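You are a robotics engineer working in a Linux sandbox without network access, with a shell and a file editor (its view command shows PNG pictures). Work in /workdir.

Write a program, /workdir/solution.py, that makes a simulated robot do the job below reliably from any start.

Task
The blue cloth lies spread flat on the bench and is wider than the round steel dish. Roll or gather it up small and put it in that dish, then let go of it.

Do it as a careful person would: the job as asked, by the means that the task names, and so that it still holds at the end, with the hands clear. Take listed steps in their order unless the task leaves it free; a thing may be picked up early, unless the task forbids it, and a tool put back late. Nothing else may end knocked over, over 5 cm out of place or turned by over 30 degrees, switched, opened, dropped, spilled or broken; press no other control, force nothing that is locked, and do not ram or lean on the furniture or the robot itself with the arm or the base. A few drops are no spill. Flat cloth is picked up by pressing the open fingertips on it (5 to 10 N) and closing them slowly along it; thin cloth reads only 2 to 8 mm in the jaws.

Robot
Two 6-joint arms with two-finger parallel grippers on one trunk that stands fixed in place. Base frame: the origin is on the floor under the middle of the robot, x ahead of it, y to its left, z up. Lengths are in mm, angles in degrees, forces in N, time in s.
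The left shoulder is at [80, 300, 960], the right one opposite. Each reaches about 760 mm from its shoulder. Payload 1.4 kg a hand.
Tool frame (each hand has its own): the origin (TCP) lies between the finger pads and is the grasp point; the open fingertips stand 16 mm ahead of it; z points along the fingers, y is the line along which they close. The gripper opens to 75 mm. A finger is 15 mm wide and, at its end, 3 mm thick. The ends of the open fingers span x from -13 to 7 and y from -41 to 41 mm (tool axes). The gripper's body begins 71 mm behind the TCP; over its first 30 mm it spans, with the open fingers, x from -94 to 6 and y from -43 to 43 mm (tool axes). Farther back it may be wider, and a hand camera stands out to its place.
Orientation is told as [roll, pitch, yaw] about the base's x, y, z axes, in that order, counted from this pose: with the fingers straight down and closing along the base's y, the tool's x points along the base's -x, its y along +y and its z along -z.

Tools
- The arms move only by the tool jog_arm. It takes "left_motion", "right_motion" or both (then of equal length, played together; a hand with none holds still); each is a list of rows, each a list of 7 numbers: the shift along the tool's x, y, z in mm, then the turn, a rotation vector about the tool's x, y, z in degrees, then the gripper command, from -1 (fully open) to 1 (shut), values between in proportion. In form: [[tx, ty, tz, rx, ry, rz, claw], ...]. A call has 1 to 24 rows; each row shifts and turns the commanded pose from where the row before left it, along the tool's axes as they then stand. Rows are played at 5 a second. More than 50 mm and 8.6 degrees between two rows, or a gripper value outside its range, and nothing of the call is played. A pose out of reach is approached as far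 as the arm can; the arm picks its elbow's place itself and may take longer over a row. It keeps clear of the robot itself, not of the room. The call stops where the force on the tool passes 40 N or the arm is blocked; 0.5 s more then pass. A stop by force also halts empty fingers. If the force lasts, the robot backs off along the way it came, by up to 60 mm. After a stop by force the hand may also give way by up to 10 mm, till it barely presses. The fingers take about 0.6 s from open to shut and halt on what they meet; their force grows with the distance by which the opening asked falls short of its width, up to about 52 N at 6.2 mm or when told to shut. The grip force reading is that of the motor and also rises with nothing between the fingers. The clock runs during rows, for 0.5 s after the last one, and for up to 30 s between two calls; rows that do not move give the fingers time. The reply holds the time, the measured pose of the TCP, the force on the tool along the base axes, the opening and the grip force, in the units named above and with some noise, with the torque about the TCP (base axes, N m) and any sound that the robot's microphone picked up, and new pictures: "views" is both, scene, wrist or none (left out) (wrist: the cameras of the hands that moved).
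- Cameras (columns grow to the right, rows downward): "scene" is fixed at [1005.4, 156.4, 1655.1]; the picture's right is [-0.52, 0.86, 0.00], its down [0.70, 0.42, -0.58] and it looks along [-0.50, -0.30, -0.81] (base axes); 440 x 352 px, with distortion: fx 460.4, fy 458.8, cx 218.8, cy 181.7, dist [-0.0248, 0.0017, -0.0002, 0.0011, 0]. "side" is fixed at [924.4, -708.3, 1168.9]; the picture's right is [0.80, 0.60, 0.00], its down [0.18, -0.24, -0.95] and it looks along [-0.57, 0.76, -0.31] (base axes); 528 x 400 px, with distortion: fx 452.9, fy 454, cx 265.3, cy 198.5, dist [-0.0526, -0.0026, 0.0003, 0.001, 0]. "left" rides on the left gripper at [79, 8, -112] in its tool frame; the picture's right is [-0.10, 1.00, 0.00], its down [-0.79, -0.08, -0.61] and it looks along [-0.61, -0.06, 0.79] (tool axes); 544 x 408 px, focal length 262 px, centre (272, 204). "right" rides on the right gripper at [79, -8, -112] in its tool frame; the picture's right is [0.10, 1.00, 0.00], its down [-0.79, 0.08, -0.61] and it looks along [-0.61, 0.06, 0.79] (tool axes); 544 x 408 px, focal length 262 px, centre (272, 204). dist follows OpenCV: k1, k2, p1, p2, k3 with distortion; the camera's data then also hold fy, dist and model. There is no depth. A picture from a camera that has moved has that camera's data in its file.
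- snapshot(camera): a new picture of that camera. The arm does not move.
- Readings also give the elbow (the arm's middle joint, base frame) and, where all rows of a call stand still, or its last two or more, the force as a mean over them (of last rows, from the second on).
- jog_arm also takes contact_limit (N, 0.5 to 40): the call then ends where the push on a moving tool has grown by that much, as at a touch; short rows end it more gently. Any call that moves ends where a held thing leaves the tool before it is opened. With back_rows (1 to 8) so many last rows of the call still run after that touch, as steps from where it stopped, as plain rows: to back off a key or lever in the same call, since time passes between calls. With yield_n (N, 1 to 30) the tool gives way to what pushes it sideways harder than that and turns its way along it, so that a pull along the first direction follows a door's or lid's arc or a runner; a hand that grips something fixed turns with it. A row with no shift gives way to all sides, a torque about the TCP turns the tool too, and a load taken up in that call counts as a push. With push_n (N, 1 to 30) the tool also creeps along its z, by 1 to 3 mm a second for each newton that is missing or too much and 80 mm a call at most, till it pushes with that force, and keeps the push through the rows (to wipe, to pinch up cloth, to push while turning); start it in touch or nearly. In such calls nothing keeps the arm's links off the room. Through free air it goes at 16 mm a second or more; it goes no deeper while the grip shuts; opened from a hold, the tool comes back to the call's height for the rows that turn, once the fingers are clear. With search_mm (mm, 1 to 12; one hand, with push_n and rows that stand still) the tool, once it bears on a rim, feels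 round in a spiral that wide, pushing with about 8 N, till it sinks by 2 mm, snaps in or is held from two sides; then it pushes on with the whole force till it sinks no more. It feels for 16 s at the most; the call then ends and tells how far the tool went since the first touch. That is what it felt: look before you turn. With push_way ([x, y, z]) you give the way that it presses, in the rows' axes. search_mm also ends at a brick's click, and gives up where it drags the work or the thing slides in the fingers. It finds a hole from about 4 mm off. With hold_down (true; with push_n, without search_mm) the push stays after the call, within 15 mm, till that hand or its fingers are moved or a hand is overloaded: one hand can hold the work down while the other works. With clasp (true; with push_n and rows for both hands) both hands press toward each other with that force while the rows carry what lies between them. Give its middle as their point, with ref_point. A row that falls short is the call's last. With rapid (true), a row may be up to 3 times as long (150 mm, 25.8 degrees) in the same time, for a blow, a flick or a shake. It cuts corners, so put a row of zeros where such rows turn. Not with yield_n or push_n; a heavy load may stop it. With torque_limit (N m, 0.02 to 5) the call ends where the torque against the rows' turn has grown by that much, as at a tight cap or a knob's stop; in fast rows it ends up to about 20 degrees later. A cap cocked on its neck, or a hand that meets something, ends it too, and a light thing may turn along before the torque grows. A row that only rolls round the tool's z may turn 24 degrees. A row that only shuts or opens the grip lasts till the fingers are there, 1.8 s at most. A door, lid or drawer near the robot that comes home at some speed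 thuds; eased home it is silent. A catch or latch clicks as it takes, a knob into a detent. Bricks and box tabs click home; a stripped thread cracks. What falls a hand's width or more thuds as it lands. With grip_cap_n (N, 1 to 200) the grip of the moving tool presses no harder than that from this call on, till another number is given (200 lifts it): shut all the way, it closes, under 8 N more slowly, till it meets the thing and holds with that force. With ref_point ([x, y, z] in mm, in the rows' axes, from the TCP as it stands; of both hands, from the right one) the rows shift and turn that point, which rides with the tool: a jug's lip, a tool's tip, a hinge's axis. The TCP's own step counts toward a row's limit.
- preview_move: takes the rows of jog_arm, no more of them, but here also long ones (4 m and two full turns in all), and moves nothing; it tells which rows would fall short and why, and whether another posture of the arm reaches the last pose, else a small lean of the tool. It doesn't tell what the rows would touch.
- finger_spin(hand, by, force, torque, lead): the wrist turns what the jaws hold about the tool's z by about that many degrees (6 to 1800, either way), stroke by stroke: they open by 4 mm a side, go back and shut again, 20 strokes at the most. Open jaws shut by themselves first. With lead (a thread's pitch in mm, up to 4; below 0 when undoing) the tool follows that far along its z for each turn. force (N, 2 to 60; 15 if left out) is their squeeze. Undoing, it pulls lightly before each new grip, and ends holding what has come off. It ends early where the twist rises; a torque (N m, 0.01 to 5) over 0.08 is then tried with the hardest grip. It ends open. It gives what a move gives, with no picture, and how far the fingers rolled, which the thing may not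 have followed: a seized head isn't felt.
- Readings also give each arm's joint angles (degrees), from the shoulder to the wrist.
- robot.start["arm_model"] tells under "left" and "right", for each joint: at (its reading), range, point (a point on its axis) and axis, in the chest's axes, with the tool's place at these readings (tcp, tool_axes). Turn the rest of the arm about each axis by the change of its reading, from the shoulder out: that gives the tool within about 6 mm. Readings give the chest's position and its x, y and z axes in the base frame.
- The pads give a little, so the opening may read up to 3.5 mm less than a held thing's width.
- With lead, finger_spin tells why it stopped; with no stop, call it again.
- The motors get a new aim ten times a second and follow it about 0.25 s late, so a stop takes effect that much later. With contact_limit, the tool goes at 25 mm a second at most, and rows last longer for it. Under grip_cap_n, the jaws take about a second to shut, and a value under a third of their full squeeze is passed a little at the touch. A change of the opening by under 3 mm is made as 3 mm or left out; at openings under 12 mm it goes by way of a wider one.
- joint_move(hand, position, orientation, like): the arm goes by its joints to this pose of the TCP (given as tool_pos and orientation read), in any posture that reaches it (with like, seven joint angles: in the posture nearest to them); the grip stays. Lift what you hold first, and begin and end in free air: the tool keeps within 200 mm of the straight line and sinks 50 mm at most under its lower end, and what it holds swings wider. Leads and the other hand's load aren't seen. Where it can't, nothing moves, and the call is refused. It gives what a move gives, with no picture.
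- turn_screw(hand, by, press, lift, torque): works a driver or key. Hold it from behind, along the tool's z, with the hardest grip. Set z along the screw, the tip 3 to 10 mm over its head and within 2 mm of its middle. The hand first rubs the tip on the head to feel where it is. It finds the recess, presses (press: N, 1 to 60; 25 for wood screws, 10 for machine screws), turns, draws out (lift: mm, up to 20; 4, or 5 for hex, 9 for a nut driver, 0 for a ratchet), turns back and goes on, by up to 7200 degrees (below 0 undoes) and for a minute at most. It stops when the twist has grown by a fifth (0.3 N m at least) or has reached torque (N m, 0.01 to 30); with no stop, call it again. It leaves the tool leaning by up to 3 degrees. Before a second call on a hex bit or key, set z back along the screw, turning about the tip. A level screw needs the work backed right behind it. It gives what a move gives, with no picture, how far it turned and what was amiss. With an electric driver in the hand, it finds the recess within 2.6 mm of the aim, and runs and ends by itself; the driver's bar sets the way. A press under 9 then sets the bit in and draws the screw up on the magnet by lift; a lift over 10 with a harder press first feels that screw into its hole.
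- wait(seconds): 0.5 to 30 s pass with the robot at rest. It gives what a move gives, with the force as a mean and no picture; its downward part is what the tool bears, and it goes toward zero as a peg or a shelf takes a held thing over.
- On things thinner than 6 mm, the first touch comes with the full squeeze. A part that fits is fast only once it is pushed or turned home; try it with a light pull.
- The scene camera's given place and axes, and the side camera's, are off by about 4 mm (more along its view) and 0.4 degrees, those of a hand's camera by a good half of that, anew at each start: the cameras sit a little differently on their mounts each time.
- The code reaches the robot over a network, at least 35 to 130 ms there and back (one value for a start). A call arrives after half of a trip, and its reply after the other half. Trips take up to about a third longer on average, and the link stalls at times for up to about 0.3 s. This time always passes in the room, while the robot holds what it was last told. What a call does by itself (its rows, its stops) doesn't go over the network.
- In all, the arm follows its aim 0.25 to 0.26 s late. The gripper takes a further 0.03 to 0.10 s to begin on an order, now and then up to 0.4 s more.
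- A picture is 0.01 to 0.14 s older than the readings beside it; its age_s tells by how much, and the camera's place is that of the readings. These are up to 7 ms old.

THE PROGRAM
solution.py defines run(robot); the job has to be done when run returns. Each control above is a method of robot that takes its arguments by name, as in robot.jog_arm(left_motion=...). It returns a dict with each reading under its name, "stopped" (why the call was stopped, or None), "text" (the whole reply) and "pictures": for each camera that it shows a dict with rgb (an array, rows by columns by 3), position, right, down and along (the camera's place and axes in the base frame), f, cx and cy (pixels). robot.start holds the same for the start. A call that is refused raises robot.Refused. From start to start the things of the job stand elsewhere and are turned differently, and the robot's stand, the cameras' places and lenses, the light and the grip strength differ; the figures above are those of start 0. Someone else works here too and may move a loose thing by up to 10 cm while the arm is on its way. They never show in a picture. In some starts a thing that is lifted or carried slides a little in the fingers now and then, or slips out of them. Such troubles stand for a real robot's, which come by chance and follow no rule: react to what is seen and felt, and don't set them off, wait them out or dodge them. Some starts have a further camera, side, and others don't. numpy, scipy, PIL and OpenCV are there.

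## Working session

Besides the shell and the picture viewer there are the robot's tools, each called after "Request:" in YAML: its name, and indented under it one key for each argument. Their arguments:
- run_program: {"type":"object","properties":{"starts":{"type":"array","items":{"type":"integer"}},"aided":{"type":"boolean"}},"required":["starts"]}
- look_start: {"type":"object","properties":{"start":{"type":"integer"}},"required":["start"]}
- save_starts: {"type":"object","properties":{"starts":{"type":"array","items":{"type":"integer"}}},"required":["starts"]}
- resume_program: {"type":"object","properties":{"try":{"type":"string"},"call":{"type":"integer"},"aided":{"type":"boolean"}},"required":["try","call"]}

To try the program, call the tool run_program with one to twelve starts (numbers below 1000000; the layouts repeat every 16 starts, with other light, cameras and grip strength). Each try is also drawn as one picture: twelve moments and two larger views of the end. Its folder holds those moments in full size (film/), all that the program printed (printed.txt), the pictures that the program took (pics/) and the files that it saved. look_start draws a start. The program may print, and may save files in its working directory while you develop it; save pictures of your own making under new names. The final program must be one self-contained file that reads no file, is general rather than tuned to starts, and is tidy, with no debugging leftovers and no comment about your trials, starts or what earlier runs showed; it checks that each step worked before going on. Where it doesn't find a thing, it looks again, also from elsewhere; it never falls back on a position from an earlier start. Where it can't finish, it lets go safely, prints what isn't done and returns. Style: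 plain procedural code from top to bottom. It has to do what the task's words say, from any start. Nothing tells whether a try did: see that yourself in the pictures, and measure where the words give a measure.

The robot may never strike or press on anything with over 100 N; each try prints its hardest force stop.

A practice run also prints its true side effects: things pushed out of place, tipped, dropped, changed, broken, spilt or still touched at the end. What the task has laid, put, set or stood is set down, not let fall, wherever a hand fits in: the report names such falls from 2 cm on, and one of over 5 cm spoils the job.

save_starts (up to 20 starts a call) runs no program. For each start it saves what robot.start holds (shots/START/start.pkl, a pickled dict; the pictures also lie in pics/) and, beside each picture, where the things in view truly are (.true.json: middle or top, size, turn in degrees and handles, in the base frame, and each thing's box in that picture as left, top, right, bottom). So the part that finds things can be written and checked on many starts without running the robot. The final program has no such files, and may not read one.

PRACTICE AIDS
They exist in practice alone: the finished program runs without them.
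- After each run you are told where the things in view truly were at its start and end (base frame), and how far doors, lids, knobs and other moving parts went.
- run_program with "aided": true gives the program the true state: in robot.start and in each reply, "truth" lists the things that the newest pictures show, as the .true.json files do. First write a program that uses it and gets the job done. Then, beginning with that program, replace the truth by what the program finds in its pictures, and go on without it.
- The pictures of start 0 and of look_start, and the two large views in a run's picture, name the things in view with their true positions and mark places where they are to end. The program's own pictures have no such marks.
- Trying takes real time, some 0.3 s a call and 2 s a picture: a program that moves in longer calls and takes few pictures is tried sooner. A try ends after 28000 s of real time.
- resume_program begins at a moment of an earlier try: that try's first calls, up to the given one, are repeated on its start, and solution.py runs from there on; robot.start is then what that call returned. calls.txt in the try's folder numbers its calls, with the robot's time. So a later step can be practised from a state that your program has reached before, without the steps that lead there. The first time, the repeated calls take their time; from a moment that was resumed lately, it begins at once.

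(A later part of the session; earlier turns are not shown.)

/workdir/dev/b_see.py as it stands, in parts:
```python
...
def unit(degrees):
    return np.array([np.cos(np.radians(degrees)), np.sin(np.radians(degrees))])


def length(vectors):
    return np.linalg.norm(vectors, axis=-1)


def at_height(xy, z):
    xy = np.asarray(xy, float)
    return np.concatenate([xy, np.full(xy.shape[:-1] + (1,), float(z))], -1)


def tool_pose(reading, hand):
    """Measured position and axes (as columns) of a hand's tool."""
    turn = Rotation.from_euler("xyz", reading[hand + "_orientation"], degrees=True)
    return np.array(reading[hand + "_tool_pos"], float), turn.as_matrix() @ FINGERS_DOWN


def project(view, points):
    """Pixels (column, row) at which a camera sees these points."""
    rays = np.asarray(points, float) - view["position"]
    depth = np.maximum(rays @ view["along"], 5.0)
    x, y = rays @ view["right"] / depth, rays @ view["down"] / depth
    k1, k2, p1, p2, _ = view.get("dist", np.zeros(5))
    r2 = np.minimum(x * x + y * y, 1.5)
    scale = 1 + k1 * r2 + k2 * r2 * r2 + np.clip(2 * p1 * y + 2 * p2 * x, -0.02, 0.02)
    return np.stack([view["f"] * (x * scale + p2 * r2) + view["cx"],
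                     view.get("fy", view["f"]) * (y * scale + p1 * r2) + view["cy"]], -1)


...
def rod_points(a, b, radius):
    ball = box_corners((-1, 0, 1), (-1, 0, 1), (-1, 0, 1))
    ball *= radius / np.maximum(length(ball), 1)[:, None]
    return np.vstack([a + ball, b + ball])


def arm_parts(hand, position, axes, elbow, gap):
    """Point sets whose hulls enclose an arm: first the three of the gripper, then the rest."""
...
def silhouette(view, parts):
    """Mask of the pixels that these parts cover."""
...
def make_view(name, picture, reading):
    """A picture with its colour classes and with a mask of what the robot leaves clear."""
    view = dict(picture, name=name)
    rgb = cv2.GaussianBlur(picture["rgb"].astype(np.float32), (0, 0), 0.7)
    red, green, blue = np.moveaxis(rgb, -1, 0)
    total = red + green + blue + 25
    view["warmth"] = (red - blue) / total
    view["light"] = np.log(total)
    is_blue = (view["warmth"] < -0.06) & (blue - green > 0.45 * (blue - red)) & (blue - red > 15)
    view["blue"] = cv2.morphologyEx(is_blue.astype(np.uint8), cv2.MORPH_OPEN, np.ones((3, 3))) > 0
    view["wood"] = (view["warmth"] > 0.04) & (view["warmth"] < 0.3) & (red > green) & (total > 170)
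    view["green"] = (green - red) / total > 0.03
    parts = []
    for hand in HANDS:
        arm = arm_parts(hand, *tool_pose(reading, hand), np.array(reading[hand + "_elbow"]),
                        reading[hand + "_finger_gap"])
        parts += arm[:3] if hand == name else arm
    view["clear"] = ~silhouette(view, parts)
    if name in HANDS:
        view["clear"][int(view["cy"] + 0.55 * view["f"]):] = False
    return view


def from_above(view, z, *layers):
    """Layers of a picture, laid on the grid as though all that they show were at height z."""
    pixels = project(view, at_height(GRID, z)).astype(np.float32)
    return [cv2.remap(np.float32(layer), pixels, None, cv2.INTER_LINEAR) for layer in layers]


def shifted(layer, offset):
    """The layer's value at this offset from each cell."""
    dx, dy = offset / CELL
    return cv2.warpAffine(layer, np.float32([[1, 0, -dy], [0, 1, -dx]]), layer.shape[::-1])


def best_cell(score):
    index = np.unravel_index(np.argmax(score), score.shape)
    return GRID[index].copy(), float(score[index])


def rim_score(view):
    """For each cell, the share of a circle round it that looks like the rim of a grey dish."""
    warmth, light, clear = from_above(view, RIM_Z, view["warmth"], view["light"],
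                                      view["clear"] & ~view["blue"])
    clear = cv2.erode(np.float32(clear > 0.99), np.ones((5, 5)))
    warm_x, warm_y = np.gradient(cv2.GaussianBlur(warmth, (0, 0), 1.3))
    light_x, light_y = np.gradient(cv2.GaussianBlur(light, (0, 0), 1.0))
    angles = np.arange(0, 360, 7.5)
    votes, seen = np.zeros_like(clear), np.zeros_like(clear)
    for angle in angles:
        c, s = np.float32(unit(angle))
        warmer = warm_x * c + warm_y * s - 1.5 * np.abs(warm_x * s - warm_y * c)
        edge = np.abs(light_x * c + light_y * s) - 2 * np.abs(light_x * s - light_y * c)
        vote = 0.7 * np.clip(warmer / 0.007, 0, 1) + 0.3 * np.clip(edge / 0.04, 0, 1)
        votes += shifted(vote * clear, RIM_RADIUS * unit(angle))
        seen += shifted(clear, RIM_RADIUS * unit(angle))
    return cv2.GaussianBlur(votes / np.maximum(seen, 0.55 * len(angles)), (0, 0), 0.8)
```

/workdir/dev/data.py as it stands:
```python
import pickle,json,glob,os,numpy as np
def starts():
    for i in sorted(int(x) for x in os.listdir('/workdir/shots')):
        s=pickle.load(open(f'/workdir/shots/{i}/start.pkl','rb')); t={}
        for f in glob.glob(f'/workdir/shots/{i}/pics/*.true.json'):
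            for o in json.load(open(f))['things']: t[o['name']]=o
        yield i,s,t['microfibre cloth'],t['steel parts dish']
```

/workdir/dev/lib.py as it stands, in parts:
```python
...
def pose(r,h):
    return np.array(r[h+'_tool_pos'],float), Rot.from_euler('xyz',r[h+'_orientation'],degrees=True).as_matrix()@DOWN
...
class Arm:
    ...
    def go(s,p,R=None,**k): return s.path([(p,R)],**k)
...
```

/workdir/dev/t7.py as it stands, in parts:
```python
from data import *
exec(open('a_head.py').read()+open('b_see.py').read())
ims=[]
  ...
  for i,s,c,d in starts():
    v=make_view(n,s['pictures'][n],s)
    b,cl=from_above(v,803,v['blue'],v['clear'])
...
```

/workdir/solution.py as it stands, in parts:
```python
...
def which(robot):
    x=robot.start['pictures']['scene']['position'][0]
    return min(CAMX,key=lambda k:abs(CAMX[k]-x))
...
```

```bash
cd /workdir/dev; cat > a_head.py <<'EOF'
"""Gather the blue cloth and put it in the steel dish.

The cloth is pinched at its middle and lifted so that it hangs in folds. It is lowered into
the dish along a narrowing spiral, which winds it into a small roll, and is let go there.
If one hand cannot reach both things, it sets the gathered cloth down for the other hand.
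Lengths are in mm and angles in degrees, in the robot's base frame.
"""
from types import SimpleNamespace

import cv2
import numpy as np
from scipy.spatial.transform import Rotation

# The bench and the things of the job.
BENCH_Z = 800.0
RIM_Z = BENCH_Z + 42
RIM_RADIUS = 73.0
CLOTH_SIDE = 235.0

# The robot.
HANDS = ("left", "right")
OTHER = {"left": "right", "right": "left"}
ARM_AXIS = {"left": np.array([60.0, 300.0]), "right": np.array([60.0, -300.0])}
SHOULDER_OUT, SHOULDER_Z = 20.0, 960.0
UPPER_ARM, FOREARM = 264.0, 252.0
WRIST_IN_TOOL = np.array([-43.5, 0.0, -240.5])
CAMERA_IN_TOOL = np.array([79.0, 0.0, -112.0])
FINGERS_DOWN = np.diag([-1.0, 1.0, -1.0])
FULL_GAP = 75.0

# How far from its arm's axis, and how high, a hand works.
PARK_REACH, PARK_Z = 300.0, BENCH_Z + 160
PINCH_REACH = 665.0
EASY_DISH_REACH = 690.0
FULL_REACH = 745.0
HOVER_Z = BENCH_Z + 110
CARRY_Z = BENCH_Z + 260

# The part of the bench that is mapped from the pictures, as a grid seen from above.
CELL = 2.0
GRID = np.stack(np.meshgrid(np.arange(330, 1000, CELL), np.arange(-480, 680, CELL), indexing="ij"), -1)


class Trouble(Exception):
    """The job cannot be carried on."""
EOF
python3 - <<'EOF'
s=open('b_see.py').read()
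s=s[:s.index('def rim_score')].rstrip()+'\n'
s=s.replace('''def project(view, points):''','''def reach_of(hand, xy):
    return length(xy - ARM_AXIS[hand])


def outward(hand, xy):
    return (xy - ARM_AXIS[hand]) / reach_of(hand, xy)[..., None]


def posture(hand, position):
    """Tool axes and elbow for a hand here, with the fingers as steep as the arm's reach allows."""
    out = outward(hand, position[:2])
    tilts = np.radians(np.arange(20, 91))
    across = reach_of(hand, position[:2]) - SHOULDER_OUT
    across = across + WRIST_IN_TOOL[2] * np.sin(tilts) - WRIST_IN_TOOL[0] * np.cos(tilts)
    up = max(position[2], BENCH_Z + 20) - SHOULDER_Z
    up = up - WRIST_IN_TOOL[2] * np.cos(tilts) - WRIST_IN_TOOL[0] * np.sin(tilts)
    span = np.minimum(np.hypot(across, up), UPPER_ARM + FOREARM - 1)
    rise = np.arctan2(up, across) + np.arccos((UPPER_ARM**2 + span**2 - FOREARM**2) / (2 * UPPER_ARM * span))
    forearm_rise = np.arctan2(up - UPPER_ARM * np.sin(rise), across - UPPER_ARM * np.cos(rise))
    possible = (span <= UPPER_ARM + FOREARM - 18) & (forearm_rise - tilts <= np.radians(6.5))
    pick = np.argmax(possible) if possible.any() else -1
    axes = Rotation.from_euler("yz", [-tilts[pick], np.arctan2(out[1], out[0])]).as_matrix() @ FINGERS_DOWN
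    elbow = at_height(ARM_AXIS[hand] + out * (SHOULDER_OUT + UPPER_ARM * np.cos(rise[pick])),
                      SHOULDER_Z + UPPER_ARM * np.sin(rise[pick]))
    return axes, elbow


def project(view, points):''')
s=s.replace('''    return [cv2.remap(np.float32(layer), pixels, None, cv2.INTER_LINEAR) for layer in layers]
''','''    return [cv2.remap(np.float32(layer), pixels, None, cv2.INTER_LINEAR) for layer in layers]


def look(job, camera):
    job.reading = job.robot.snapshot(camera=camera)
    return make_view(camera, job.reading["pictures"][camera], job.reading)
''')
open('b_see.py','w').write(s)
EOF
cat > c_find.py <<'EOF'


# ---------------------------------------------------------------- finding the dish and the cloth

def rim_shares(view):
    """For each cell, the shares of a circle round it that are in view and that look like a rim."""
    warmth, light, clear = from_above(view, RIM_Z, view["warmth"], view["light"],
                                      view["clear"] & ~view["blue"])
    clear = cv2.erode(np.float32(clear > 0.99), np.ones((5, 5)))
    warm_x, warm_y = np.gradient(cv2.GaussianBlur(warmth, (0, 0), 1.3))
    light_x, light_y = np.gradient(cv2.GaussianBlur(light, (0, 0), 1.0))
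    angles = np.arange(0, 360, 7.5)
    in_view, like_rim = np.zeros_like(clear), np.zeros_like(clear)
    for angle in angles:
        c, s = np.float32(unit(angle))
        warmer = warm_x * c + warm_y * s - 1.5 * np.abs(warm_x * s - warm_y * c)
        edge = np.abs(light_x * c + light_y * s) - 2 * np.abs(light_x * s - light_y * c)
        vote = 0.7 * np.clip(warmer / 0.007, 0, 1) + 0.3 * np.clip(edge / 0.04, 0, 1)
        in_view += shifted(clear, RIM_RADIUS * unit(angle)) / len(angles)
        like_rim += shifted(vote * clear, RIM_RADIUS * unit(angle)) / len(angles)
    return in_view, cv2.GaussianBlur(like_rim, (0, 0), 0.8)


def find_dish(view, last_seen=None):
    """Middle of the dish as this camera sees it, or None.

    A dish that is mostly covered stays where it was last seen, if what shows of it agrees.
    """
    in_view, like_rim = rim_shares(view)
    green, = from_above(view, RIM_Z, view["green"] & ~view["blue"])
    near = np.minimum(reach_of("left", GRID), reach_of("right", GRID)) < FULL_REACH + RIM_RADIUS
    place, score = best_cell((like_rim / np.maximum(in_view, 0.55) - cv2.blur(green, (55, 55))) * near)
    if score > 0.55:
        return place
    if last_seen is not None:
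        there = length(GRID - last_seen) < 8
        if np.max((like_rim - 0.4 * in_view)[there]) > -0.06:
            return last_seen
    return None


def blue_patches(view, z):
    """The sizeable blue patches on the grid, largest first, and the cells that are in view."""
    blue, clear = from_above(view, z, view["blue"] & view["clear"], view["clear"])
    blue = blue > 0.5
    count, labels = cv2.connectedComponents(cv2.dilate(np.uint8(blue), np.ones((9, 9))))
    patches = [blue & (labels == label) for label in range(1, count)]
    patches = [patch for patch in patches if patch.sum() * CELL**2 > 200]
    return sorted(patches, key=np.sum, reverse=True), clear > 0.5


def fit_square(patch, clear):
    """Middle of the cloth-sized square that agrees best with what is in view."""
    evidence = np.float32(np.where(patch, 1, -1) * clear)
    steps = np.arange(-85, 86) * CELL
    offsets = np.stack(np.meshgrid(steps, steps, indexing="ij"), -1)
    fits = []
    for angle in range(0, 90, 5):
        square = np.maximum(np.abs(offsets @ unit(angle)), np.abs(offsets @ unit(angle + 90))) < CLOTH_SIDE / 2
        fits.append(best_cell(cv2.filter2D(evidence, -1, np.float32(square), borderType=cv2.BORDER_CONSTANT)))
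    return max(fits, key=lambda fit: fit[1])[0]


def find_cloth(view):
    """The cloth as this camera sees it, or None."""
    patches, clear = blue_patches(view, BENCH_Z + 3)
    for patch in patches:
        cells = GRID[patch]
        area = len(cells) * CELL**2
        if area < 0.1 * CLOTH_SIDE**2 or min(reach_of(hand, cells).min() for hand in HANDS) > FULL_REACH:
            continue
        if area > 0.65 * CLOTH_SIDE**2:
            cut_off = np.any((cv2.dilate(np.uint8(patch), np.ones((5, 5))) > 0) & ~clear)
            middle = fit_square(patch, clear) if cut_off else cells.mean(0)
            return SimpleNamespace(flat=True, middle=middle, cells=cells, view=view)
        camera = np.asarray(view["position"])
        cells = cells + (camera[:2] - cells) * 20 / (camera[2] - BENCH_Z)
        return SimpleNamespace(flat=False, middle=cells.mean(0), cells=cells, view=view)
    return None


def cloth_moved(before, now):
    changed = (before["blue"] != now["blue"]) & before["clear"] & now["clear"]
    changed, = from_above(now, BENCH_Z, cv2.morphologyEx(np.uint8(changed), cv2.MORPH_OPEN, np.ones((3, 3))))
    return changed.sum() * CELL**2 > 0.045 * CLOTH_SIDE**2


def overhang(view, dish):
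    """How far, at the least, the cloth reaches beyond the rim of the dish."""
    patches, _ = blue_patches(view, RIM_Z)
    cells = [GRID[patch] for patch in patches if length(GRID[patch] - dish).min() < RIM_RADIUS + 30]
    if not cells:
        return 0.0
    cells = np.vstack(cells)
    camera = np.asarray(view["position"])
    lean = (camera[:2] - cells) / (camera[2] - RIM_Z)
    distances = np.min([length(cells + lean * up - dish) for up in range(0, 45, 4)], 0)
    return float(np.sort(distances)[-15]) - RIM_RADIUS
EOF
cat > d_move.py <<'EOF'


# ---------------------------------------------------------------- moving

def claw_for(gap):
    return float(1 - 2 * gap / FULL_GAP)


def play(job, hand, rows):
    """Play rows on one hand, keeping track of its commanded pose. False if they were stopped."""
    for first in range(0, len(rows), 24):
        batch = np.array(rows[first:first + 24], float)
        job.reading = job.robot.jog_arm(**{hand + "_motion": batch.tolist()})
        position, axes = job.aim[hand]
        for row in batch:
            position = position + axes @ row[:3]
            axes = axes @ Rotation.from_rotvec(row[3:6], degrees=True).as_matrix()
        fell_short = job.reading["stopped"] or "out of reach" in job.reading["text"]
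        job.aim[hand] = tool_pose(job.reading, hand) if fell_short else (position, axes)
        job.claw[hand] = batch[-1, 6]
        if job.reading["stopped"]:
            return False
    return True


def move(job, hand, points, step=25.0):
    """Move a hand through these points, by at most step mm a row. False if it was stopped."""
    position, axes = job.aim[hand]
    rows = []
    for point in points:
        turn = Rotation.from_matrix(axes.T @ posture(hand, point)[0]).as_rotvec(degrees=True)
        count = int(max(length(point - position) / step, length(turn) / 8)) + 1
        for _ in range(count):
            rows.append([*(point - position) @ axes / count, *turn / count, job.claw[hand]])
            axes = axes @ Rotation.from_rotvec(turn / count, degrees=True).as_matrix()
        position = point
    return play(job, hand, rows)


def move_to_height(job, hand, z, step=25.0):
    return move(job, hand, [at_height(job.aim[hand][0][:2], z)], step)


def open_to(job, hand, gap):
    return play(job, hand, [[0, 0, 0, 0, 0, 0, claw_for(gap)]])


def close_slowly(job, hand):
    """Shut the fingers bit by bit, with a slight rub that keeps their tips down on the cloth."""
    claws = np.linspace(claw_for(job.reading[hand + "_finger_gap"]), 0.4, 9)[1:].clip(-1, 1)
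    rows = [[1.5 * (-1)**index, 0, 0, 0, 0, 0, claw] for index, claw in enumerate(claws)]
    return play(job, hand, rows + [[0, 0, 0, 0, 0, 0, 1]])


def parking_places(scene, hand):
    """Places near the trunk for a hand; first those that hide least of the bench from the camera."""
    bench = GRID[::10, ::10].reshape(-1, 2)
    bench = bench[(np.abs(bench[:, 0] - 660) < 130) & (np.abs(bench[:, 1] - 100) < 380)]
    pixels = np.float32(project(scene, at_height(bench, BENCH_Z)))[None]

    def hidden(place):
        parts = arm_parts(hand, place, *posture(hand, place), FULL_GAP)
        return cv2.remap(np.float32(silhouette(scene, parts)), pixels, None, cv2.INTER_NEAREST).sum()

    headings = (0, 20, -20, 40, -40)
    return sorted((at_height(ARM_AXIS[hand] + PARK_REACH * unit(h), PARK_Z) for h in headings), key=hidden)


def park(job, hand, choice=0):
    """Lift an empty hand clear of the bench and draw it back to the trunk."""
    place = job.parking[hand][choice]
    for _ in range(3):
        position = job.aim[hand][0]
        lifted = at_height(position[:2], max(position[2], PARK_Z - 20))
        if length(position - place) < 20 or move(job, hand, [lifted, place], 35):
            return
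    raise Trouble(f"the {hand} arm is blocked")
EOF
cat > e_job.py <<'EOF'


# ---------------------------------------------------------------- planning

def hand_for_dish(holder, dish):
    """The hand that is to put the cloth in: the one that has it, unless the other is far better off."""
    reach = reach_of(holder, dish)
    return OTHER[holder] if reach > max(EASY_DISH_REACH, reach_of(OTHER[holder], dish) + 30) else holder


def clear_of_dish(hand, xy, dish):
    """Whether the open fingers, and the camera behind them, miss the dish at a pinch here."""
    out = outward(hand, xy)
    return np.min([length(xy + out * along - dish) for along in range(-140, 21, 20)], 0) > RIM_RADIUS + 55


def choose_pinch(cloth, dish):
    """The hand and the place for a pinch as near to the middle of the cloth as can be."""
    options = []
    for hand in HANDS:
        reach = reach_of(hand, cloth.cells)
        on_bench = (reach < PINCH_REACH + 15) & clear_of_dish(hand, cloth.cells, dish)
        in_dish = (reach < FULL_REACH - 25) & (length(cloth.cells - dish) < 22)
        cells = cloth.cells[on_bench | in_dish]
        if len(cells):
            off = length(cells - cloth.middle)
            detour = 50 * (hand_for_dish(hand, dish) != hand) + reach_of(hand, dish) / 20
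            options.append((off.min() + detour, hand, cells[np.argmin(off)]))
    if not options:
        raise Trouble("no hand can reach the cloth")
    return min(options, key=lambda option: option[0])[1:]


def handover_spot(job):
    """A spot that both hands reach, on the stretch of bench between the cloth and the dish."""
    covered = np.vstack([job.cloth_ground, GRID[length(GRID - job.dish) < RIM_RADIUS]])
    stretch = np.zeros(GRID.shape[:2], np.uint8)
    cv2.fillConvexPoly(stretch, cv2.convexHull(np.int32((covered - GRID[0, 0]) / CELL)[:, ::-1].copy()), 1)
    room = cv2.distanceTransform(stretch, cv2.DIST_L2, 5) * CELL
    free = (room > 40) & (length(GRID - job.dish) > RIM_RADIUS + 95)
    cost = np.full(room.shape, PINCH_REACH - 45)
    for hand in HANDS:
        free &= clear_of_dish(hand, GRID, job.dish)
        cost = np.maximum(cost, reach_of(hand, GRID))
    if not free.any():
        raise Trouble("there is no room to hand the cloth over")
    return best_cell(np.where(free, 0.2 * room - cost, -np.inf))[0]


def within_limits(hand, point, dish):
    """The point, drawn in till the hand reaches it with its camera clear of the bench and the rim."""
    inward = at_height(-4 * outward(hand, point[:2]), 0)
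    for _ in range(40):
        camera = point + posture(hand, point)[0] @ CAMERA_IN_TOOL
        below = RIM_Z if length(camera[:2] - dish) < RIM_RADIUS + 27 else BENCH_Z
        if reach_of(hand, point[:2]) <= FULL_REACH and camera[2] >= below + 22:
            break
        point = point + inward
    return point


SPIRAL = [(0, 0, 100), (0.25, 50, 100), (1.5, 50, 75), (2.5, 45, 62), (3.5, 30, 45), (4, 25, 42), (4.75, 0, 40)]


def spiral(hand, dish):
    """The way down into the dish that draws the cloth's folds in over the rim and winds them up."""
    turns, radii, heights = np.transpose(SPIRAL)
    out = outward(hand, dish)
    start = np.degrees(np.arctan2(out[1], out[0])) - 90
    points = []
    for turn in np.arange(0, turns[-1] + 0.01, 1 / 16):
        xy = dish + np.interp(turn, turns, radii) * (unit(start + 360 * turn) - 0.15 * out)
        points.append(within_limits(hand, at_height(xy, BENCH_Z + np.interp(turn, turns, heights)), dish))
    return points


# ---------------------------------------------------------------- the steps of the job

def update_dish(job, views):
    """Note where each fixed camera sees the dish. False if none does."""
    seen = {view["name"]: find_dish(view, job.dish_seen.get(view["name"])) for view in views}
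    seen = {camera: place for camera, place in seen.items() if place is not None}
    if not seen:
        return False
    first = next(iter(seen.values()))
    job.dish_seen = {camera: place for camera, place in seen.items() if length(place - first) < 40}
    job.dish = (first + np.mean(list(job.dish_seen.values()), 0)) / 2
    return True


def survey(job):
    """With the hands out of the way, find the dish and the cloth."""
    for choice in (0, 1, 2, 3):
        for hand in HANDS:
            park(job, hand, choice)
        views = [look(job, camera) for camera in job.fixed_cameras]
        if update_dish(job, views):
            for view in views:
                cloth = find_cloth(view)
                if cloth:
                    return cloth, views
    raise Trouble("the cloth or the dish cannot be found")


def worst_overhang(job, views):
    return max(overhang(view, job.dish_seen[view["name"]]) for view in views if view["name"] in job.dish_seen)


def holds_cloth(job, hand):
    """Whether the jaws feel something and the hand's camera sees cloth hang from them."""
    view = look(job, hand)
    position, axes = tool_pose(job.reading, hand)
    under_tips = silhouette(view, [rod_points(position + 10 * axes[:, 2], position - [0, 0, 40], 15)])
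    return job.reading[hand + "_finger_gap"] > 0.8 and view["blue"][under_tips].mean() > 0.3


HEAP_GAP, HEAP_PRESS = 55.0, BENCH_Z + 10


def pick_up(job, hand, place, cloth):
    """Pinch the cloth at this place and lift it till it hangs in folds."""
    gap, press_z, short = (FULL_GAP, BENCH_Z - 22, 15) if cloth.flat else (HEAP_GAP, HEAP_PRESS, 10)
    place = place - short * outward(hand, place)
    job.claw[hand] = claw_for(gap)
    if not move(job, hand, [at_height(place, PARK_Z - 20), at_height(place, HOVER_Z - 40 * cloth.flat)], 35):
        return False
    if cloth_moved(cloth.view, look(job, cloth.view["name"])):
        return False
    for _ in range(2):
        if move(job, hand, [at_height(place, press_z)], 12) and close_slowly(job, hand):
            break
    return move(job, hand, [at_height(place, BENCH_Z + 50), at_height(place, CARRY_Z)]) and holds_cloth(job, hand)


def let_go(job, hand):
    """Open the fingers and lift them straight out of the cloth."""
    open_to(job, hand, 55)
    move_to_height(job, hand, PARK_Z - 20, 15)


def set_down(job, hand, spot):
    """Stand the gathered cloth on the bench."""
    if move(job, hand, [at_height(spot, CARRY_Z)]):
        move_to_height(job, hand, BENCH_Z + 50, 20)
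    let_go(job, hand)


def dish_in_place(job):
    camera, last_seen = next(iter(job.dish_seen.items()))
    place = find_dish(look(job, camera), last_seen)
    return place is not None and length(place - last_seen) < 12


def put_in_dish(job, hand):
    """Carry the hanging cloth to the dish, wind it in and let go. False if it was put elsewhere."""
    origin = job.aim[hand][0]
    for _ in range(3):
        if hand_for_dish(hand, job.dish) != hand:
            break
        way = spiral(hand, job.dish)
        above = at_height(way[0][:2], CARRY_Z)
        if not move(job, hand, [above]):
            return False
        if dish_in_place(job):
            if not move(job, hand, way[:1], 20):
                return False
            if dish_in_place(job):
                return wind_in(job, hand, way)
        if not move(job, hand, [above, origin]):
            return False
        if not update_dish(job, [look(job, camera) for camera in job.fixed_cameras]):
            break
    set_down(job, hand, handover_spot(job))
    return False


def wind_in(job, hand, way):
    for _ in range(2):
        if not move(job, hand, way, 22):
            return False
        if worst_overhang(job, [look(job, camera) for camera in job.dish_seen]) < 8:
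            break
    move(job, hand, [within_limits(hand, way[-1] - [0, 0, 12], job.dish)], 10)
    let_go(job, hand)
    return True


def gather_into_dish(job):
    placed = False
    for _ in range(6):
        cloth, views = survey(job)
        if job.cloth_ground is None:
            job.cloth_ground = cloth.cells
        if placed and length(cloth.middle - job.dish) < RIM_RADIUS and worst_overhang(job, views) < 15:
            return
        hand, place = choose_pinch(cloth, job.dish)
        placed = pick_up(job, hand, place, cloth) and put_in_dish(job, hand)
    raise Trouble("the cloth would not stay within the rim")


def run(robot):
    start = robot.start
    job = SimpleNamespace(
        robot=robot, reading=start, dish=None, dish_seen={}, cloth_ground=None,
        aim={hand: tool_pose(start, hand) for hand in HANDS},
        claw={hand: claw_for(FULL_GAP) for hand in HANDS},
        parking={hand: parking_places(start["pictures"]["scene"], hand) for hand in HANDS},
        fixed_cameras=[camera for camera in ("scene", "side") if camera in start["pictures"]])
    try:
        gather_into_dish(job)
    except (Trouble, robot.Refused) as trouble:
        print(f"Not done: the cloth is not gathered in the dish, because {trouble}.")
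    else:
        print("The cloth lies gathered in the dish.")
EOF
cat > t8.py <<'EOF'
from data import *
import time
exec(''.join(open(f).read() for f in ('a_head.py','b_see.py','c_find.py','d_move.py','e_job.py')))
E=[]
for i,s,c,d in starts():
    t=time.time()
    job=SimpleNamespace(dish=None,dish_seen={})
    views=[make_view(n,s['pictures'][n],s) for n in ('scene','side')]
    ok=update_dish(job,views); cl=find_cloth(views[0]); D=np.array(d['centre'][:2]); C=np.array(c['centre'][:2])
    if not ok or not cl.flat: print(i,ok,cl.flat); continue
    E.append((length(job.dish-D),length(job.dish_seen.get('scene',D+np.nan)-D),length(job.dish_seen.get('side',D+np.nan)-D),length(cl.middle-C)))
    if i<16:
        job.cloth_ground=cl.cells; h,p=choose_pinch(cl,job.dish); sp=handover_spot(job); h2=hand_for_dish(h,job.dish)
        w=np.array(spiral(h2,job.dish))
        print(i,h,(p-C).round(),h2,'spot',sp,[int(reach_of(k,sp)) for k in HANDS],int(length(sp-D)),'dish reach',int(reach_of(h2,D)),'out',[int(reach_of(h2,x[:2])-reach_of(h2,job.dish)) for x in w[[4,20,36,52,68,-1]]],len(w),[np.round(parking_places(views[0],k)[0]).tolist() for k in HANDS],round(time.time()-t,1))
E=np.array(E); print(np.nanpercentile(E,[50,90,100],axis=0).round(1),np.isnan(E).sum(0))
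EOF
python3 t8.py
```

```text
0 left [-1.  5.] right spot [602.   0.] [619, 619] 208 dish reach 604 out [42, 42, 39, 28, 14, 0] 77 [[360.0, 300.0, 960.0], [360.0, -300.0, 960.0]] 0.6
1 left [-2. -2.] left spot [564.  80.] [549, 631] 168 dish reach 655 out [42, 42, 35, 28, 14, 0] 77 [[360.0, 300.0, 960.0], [342.0, -403.0, 960.0]] 0.5
2 left [-1.  6.] left spot [556. 132.] [523, 657] 171 dish reach 658 out [42, 42, 35, 28, 14, 0] 77 [[360.0, 300.0, 960.0], [360.0, -300.0, 960.0]] 0.4
3 left [-4. -4.] right spot [644.  30.] [643, 670] 168 dish reach 679 out [42, 30, 31, 28, 14, 0] 77 [[360.0, 300.0, 960.0], [360.0, -300.0, 960.0]] 0.5
4 left [-4.  5.] left spot [578. 220.] [524, 733] 176 dish reach 670 out [42, 34, 35, 28, 14, 0] 77 [[290.0, 493.0, 960.0], [360.0, -300.0, 960.0]] 0.5
5 left [0. 9.] right spot [606.  74.] [590, 661] 171 dish reach 669 out [42, 34, 35, 28, 14, 0] 77 [[360.0, 300.0, 960.0], [360.0, -300.0, 960.0]] 0.4
6 left [-2.  5.] left spot [564. 150.] [525, 675] 169 dish reach 658 out [42, 42, 35, 28, 14, 0] 77 [[360.0, 300.0, 960.0], [360.0, -300.0, 960.0]] 0.4
7 left [0. 6.] left spot [556. 142.] [520, 664] 175 dish reach 655 out [42, 42, 35, 28, 14, 0] 77 [[360.0, 300.0, 960.0], [360.0, -300.0, 960.0]] 0.4
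8 left [  9. -10.] left spot [536. 264.] [477, 738] 159 dish reach 586 out [42, 42, 39, 28, 14, 0] 77 [[290.0, 107.0, 960.0], [360.0, -300.0, 960.0]] 0.5
9 left [  4. -11.] left spot [636. 158.] [593, 735] 157 dish reach 713 out [22, 22, 11, -3, -13, -12] 77 [[360.0, 300.0, 960.0], [360.0, -300.0, 960.0]] 0.5
10 left [-2.  1.] right spot [602.  18.] [610, 628] 168 dish reach 630 out [42, 42, 39, 28, 14, 0] 77 [[360.0, 300.0, 960.0], [360.0, -300.0, 960.0]] 0.4
11 left [ 6. 11.] left spot [622. 138.] [584, 712] 172 dish reach 699 out [26, 30, 27, 16, 6, 0] 77 [[360.0, 300.0, 960.0], [360.0, -300.0, 960.0]] 0.5
12 left [-6.  1.] right spot [616.  64.] [604, 664] 167 dish reach 657 out [42, 42, 35, 28, 14, 0] 77 [[360.0, 300.0, 960.0], [360.0, -300.0, 960.0]] 0.4
13 True False
14 left [-10.   9.] left spot [598.  96.] [575, 668] 172 dish reach 675 out [42, 34, 35, 28, 14, 0] 77 [[360.0, 300.0, 960.0], [360.0, -300.0, 960.0]] 0.5
15 left [0. 3.] left spot [538. 274.] [478, 746] 166 dish reach 589 out [42, 42, 39, 28, 14, 0] 77 [[360.0, 300.0, 960.0], [360.0, -300.0, 960.0]] 0.4
224 True False
236 True False
[[ 5.   5.1  7.2  6.4]
 [10.3 11.8 14.  15.3]
 [13.5 15.3 26.6 29.1]] [ 0  0 12  0]
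```

```bash
cd /workdir/dev; cat > t9.py <<'EOF'
from data import *
exec(''.join(open(f).read() for f in ('a_head.py','b_see.py','c_find.py','d_move.py','e_job.py')))
ims=[]
for i,s,c,d in starts():
    v=make_view('scene',s['pictures']['scene'],s); cl=find_cloth(v); C=np.array(c['centre'][:2]); D=np.array(d['centre'][:2])
    if length(cl.middle-C)>13:
        p,clear=blue_patches(v,803); f=find_dish(v)
        print(i,(cl.middle-C).round(),'sq',fit_square(p[0],clear)-C,'cen',(GRID[p[0]].mean(0)-C).round(),p[0].sum()*4,'dish err',None if f is None else f-D)
        im=np.stack(from_above(v,803,*np.moveaxis(v['rgb'],-1,0)),-1).astype(np.uint8); im[~clear]//=2
        K=((np.array(c['own_corners'])[:,:2]-GRID[0,0])/2)[:,::-1].astype(np.int32); im=np.ascontiguousarray(im); cv2.polylines(im,[K],True,(255,255,0))
        ims.append(im[50:290,230:530])
while len(ims)%4: ims.append(ims[0]*0)
cv2.imwrite('/workdir/m.png',np.vstack([np.hstack(ims[i:i+4]) for i in range(0,len(ims),4)])[...,::-1])
EOF
python3 t9.py
```

```text
8 [  9. -10.] sq [  9. -10.] cen [ 14. -22.] 48980 dish err [ 5. -9.]
13 [ 7. 47.] sq [3. 1.] cen [20. 42.] 32676 dish err None
14 [-10.   9.] sq [-10.   9.] cen [-12.   6.] 55160 dish err [-10.   5.]
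17 [-14.   2.] sq [-14.   2.] cen [-30.  -8.] 47876 dish err [-13.  -1.]
193 [-14.  -1.] sq [-14.   0.] cen [-14.  -1.] 56208 dish err [-9.  1.]
207 [-22.  19.] sq [-22.  19.] cen [-27.   7.] 51156 dish err [-13.   8.]
208 [-19.   8.] sq [-19.   9.] cen [-19.   8.] 56408 dish err [-14.   3.]
210 [-13.   4.] sq [-13.   4.] cen [-13.   4.] 56200 dish err [-12.   0.]
216 [-4. 19.] sq [-3. 20.] cen [-4. 19.] 54924 dish err [-3. 11.]
221 [-13.  13.] sq [-13.  13.] cen [-13.  13.] 57172 dish err [-8.  6.]
222 [-17.   8.] sq [-16.   7.] cen [-17.   8.] 54504 dish err [-12.   9.]
224 [23. 72.] sq [5. 1.] cen [38. 65.] 20076 dish err [ 8. -3.]
231 [-9. 14.] sq [-8. 14.] cen [-9. 14.] 55748 dish err [-7. 13.]
234 [-6. 22.] sq [-6. 23.] cen [-6. 22.] 57148 dish err [-3. 13.]
236 [ 56. -35.] sq [10. -5.] cen [ 74. -20.] 22360 dish err [ 7. -2.]
```

View /workdir/m.png

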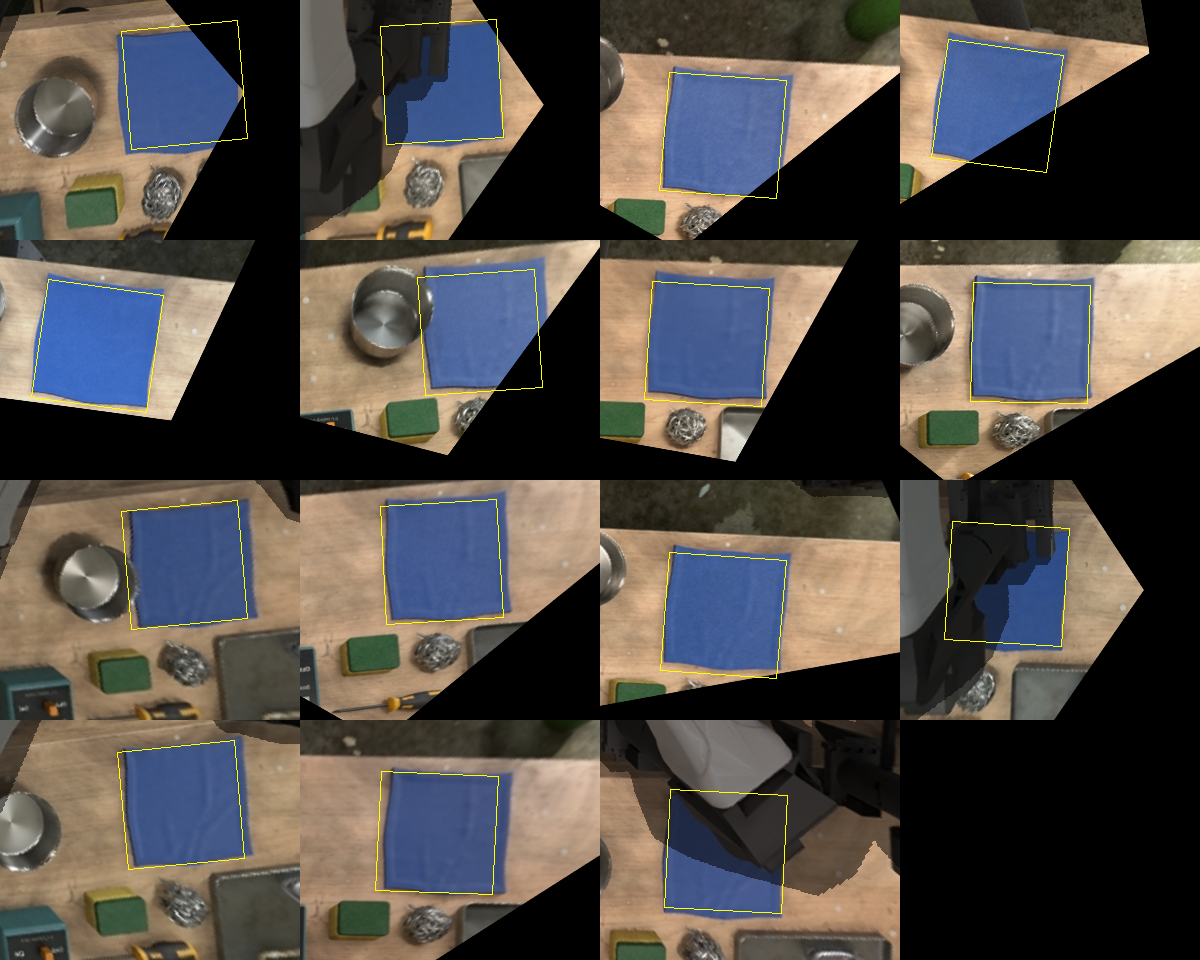

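```bash
cd /workdir/dev; cat > log.py <<'EOF'


# ======== development wrapper
import io, contextlib, time, pickle, traceback
def _truth(r, name):
    for t in r.get('truth') or []:
        if name in t['name']: return t
_last = {}
def _rep(job):
    t = _truth(job.reading, 'cloth'); dd = _truth(job.reading, 'dish') or _last.get('d')
    if dd: _last['d'] = dd
    if t and dd:
        d = np.array(dd['centre']) * [1, 1, 0]; c = np.array(t['centre'])
        o = d if length((c - d)[:2]) < 90 else c * [1, 1, 0]
        f = lambda K: ' '.join('%d/%d' % (np.hypot(*(np.array(k) - o)[:2]), k[2]) for k in K)
        return ' | c %s rel %s top %d open %.2f r %s own %s dish %s' % (c.astype(int).tolist(), (c - d)[:2].astype(int).tolist(), t['top_z'], t['lies_open'], f(t['corners']), f(t['own_corners']), np.int32(dd['centre']).tolist())
    return ''
def _fmt(x):
    if isinstance(x, np.ndarray): return str(np.round(x).astype(int).tolist()) if x.size < 5 else 'arr'
    if isinstance(x, SimpleNamespace): return 'cloth(%s,%s,%d)' % (x.flat, _fmt(x.middle), len(x.cells) * 4) if hasattr(x, 'flat') else ''
    if isinstance(x, dict): return x.get('name', 'dict')
    if isinstance(x, (list, tuple)): return '(' + ','.join(_fmt(k) for k in x[:3]) + ')'
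    if isinstance(x, float): return '%.1f' % x
    return str(x)
def _trace(name):
    f = globals()[name]
    def g(*a, **k):
        out = f(*a, **k); print('*', name, ' '.join(_fmt(x) for x in a), '->', _fmt(out)); return out
    globals()[name] = g
_play = play
def play(job, hand, rows):
    ok = _play(job, hand, rows); r = job.reading
    print('  %s t%.0f n%d aim %s at %s tilt %d F %s gap %.1f/%d %s' % (hand[0], r['clock'], len(rows), _fmt(job.aim[hand][0]), _fmt(np.array(r[hand + '_tool_pos'])), -r[hand + '_orientation'][1], _fmt(np.array(r[hand + '_ft_force'])), r[hand + '_finger_gap'], r[hand + '_grasp_force'], ('STOP ' + str(r['stopped'])) if r['stopped'] else 'OOR' if 'out of reach' in r['text'] else '') + _rep(job))
    return ok
_run = run
def run(robot):
    b = io.StringIO()
    try:
        with contextlib.redirect_stdout(b):
            if 'setup' in globals(): setup(robot)
            for n in ('find_dish', 'find_cloth', 'cloth_moved', 'overhang', 'choose_pinch', 'handover_spot', 'holds_cloth', 'pick_up', 'put_in_dish', 'dish_in_place', 'let_go', 'sight_dish'):
                if n in globals(): _trace(n)
            _run(robot)
    finally: open('log.txt', 'w').write(b.getvalue())
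    print(b.getvalue().strip().split('\n')[-1][:200])
EOF
cat > build.py <<'EOF'
import sys,os,pickle
os.chdir('/workdir/dev')
s=''.join(open(f).read() for f in ('a_head.py','b_see.py','c_find.py','d_move.py','e_job.py'))
if len(sys.argv)>1:
    cam={int(i):tuple(round(float(x),1) for x in pickle.load(open(f'/workdir/shots/{i}/start.pkl','rb'))['pictures']['scene']['position']) for i in os.listdir('/workdir/shots')}
    s+=f'\n_CAM={cam}\ndef which(robot):\n    return min(_CAM,key=lambda k:length(np.array(_CAM[k])-robot.start["pictures"]["scene"]["position"]))\n'
    for f in sys.argv[1:]: s+=open(f).read()
open('/workdir/solution.py','w').write(s); compile(s,'s','exec')
EOF
cat > x1.py <<'EOF'
def setup(robot):
    global set_down, choose_pinch, HEAP_GAP, HEAP_PRESS, survey
    w=which(robot); V={0:1,3:1,5:1,12:1,208:2,211:2,213:2,220:2,224:3,227:3,229:3,236:3}[w]; print('variant',V)
    S={}
    def set_down(job,hand,spot):
        if V==3:
            back=job.cloth_ground.mean(0)-spot; back/=length(back)
            move(job,hand,[at_height(spot+110*back,CARRY_Z),at_height(spot+110*back,950),at_height(spot+40*back,880),at_height(spot-20*back,825)],20)
        else:
            move(job,hand,[at_height(spot,CARRY_Z)]); move_to_height(job,hand,{1:850,2:815}[V],20)
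        S['spot']=spot
        look(job,'side'); let_go(job,hand)
    _c=choose_pinch
    def choose_pinch(cloth,dish):
        h,p=_c(cloth,dish)
        if 'spot' in S: return 'right',S.pop('spot')+8*outward('right',p)
        return h,p
    HEAP_GAP,HEAP_PRESS={1:(65,840),2:(45,800),3:(65,790)}[V]
    _s=survey
    def survey(job):
        out=_s(job)
        if job.cloth_ground is None:
            h=hand_for_dish('left',job.dish); u=outward(h,job.dish)
            move(job,h,[at_height(job.dish-70*u,950)],35); look(job,h)
            move(job,h,[at_height(job.dish-20*u,920)],35); look(job,h)
            park(job,h)
        elif 'spot' not in S and length(out[0].middle-job.dish)<73:
            print('END',worst_overhang(job,out[1]),_rep(job)); raise Trouble('end')
        return out
EOF
python3 build.py x1.py log.py
```

```text
(no output)
```

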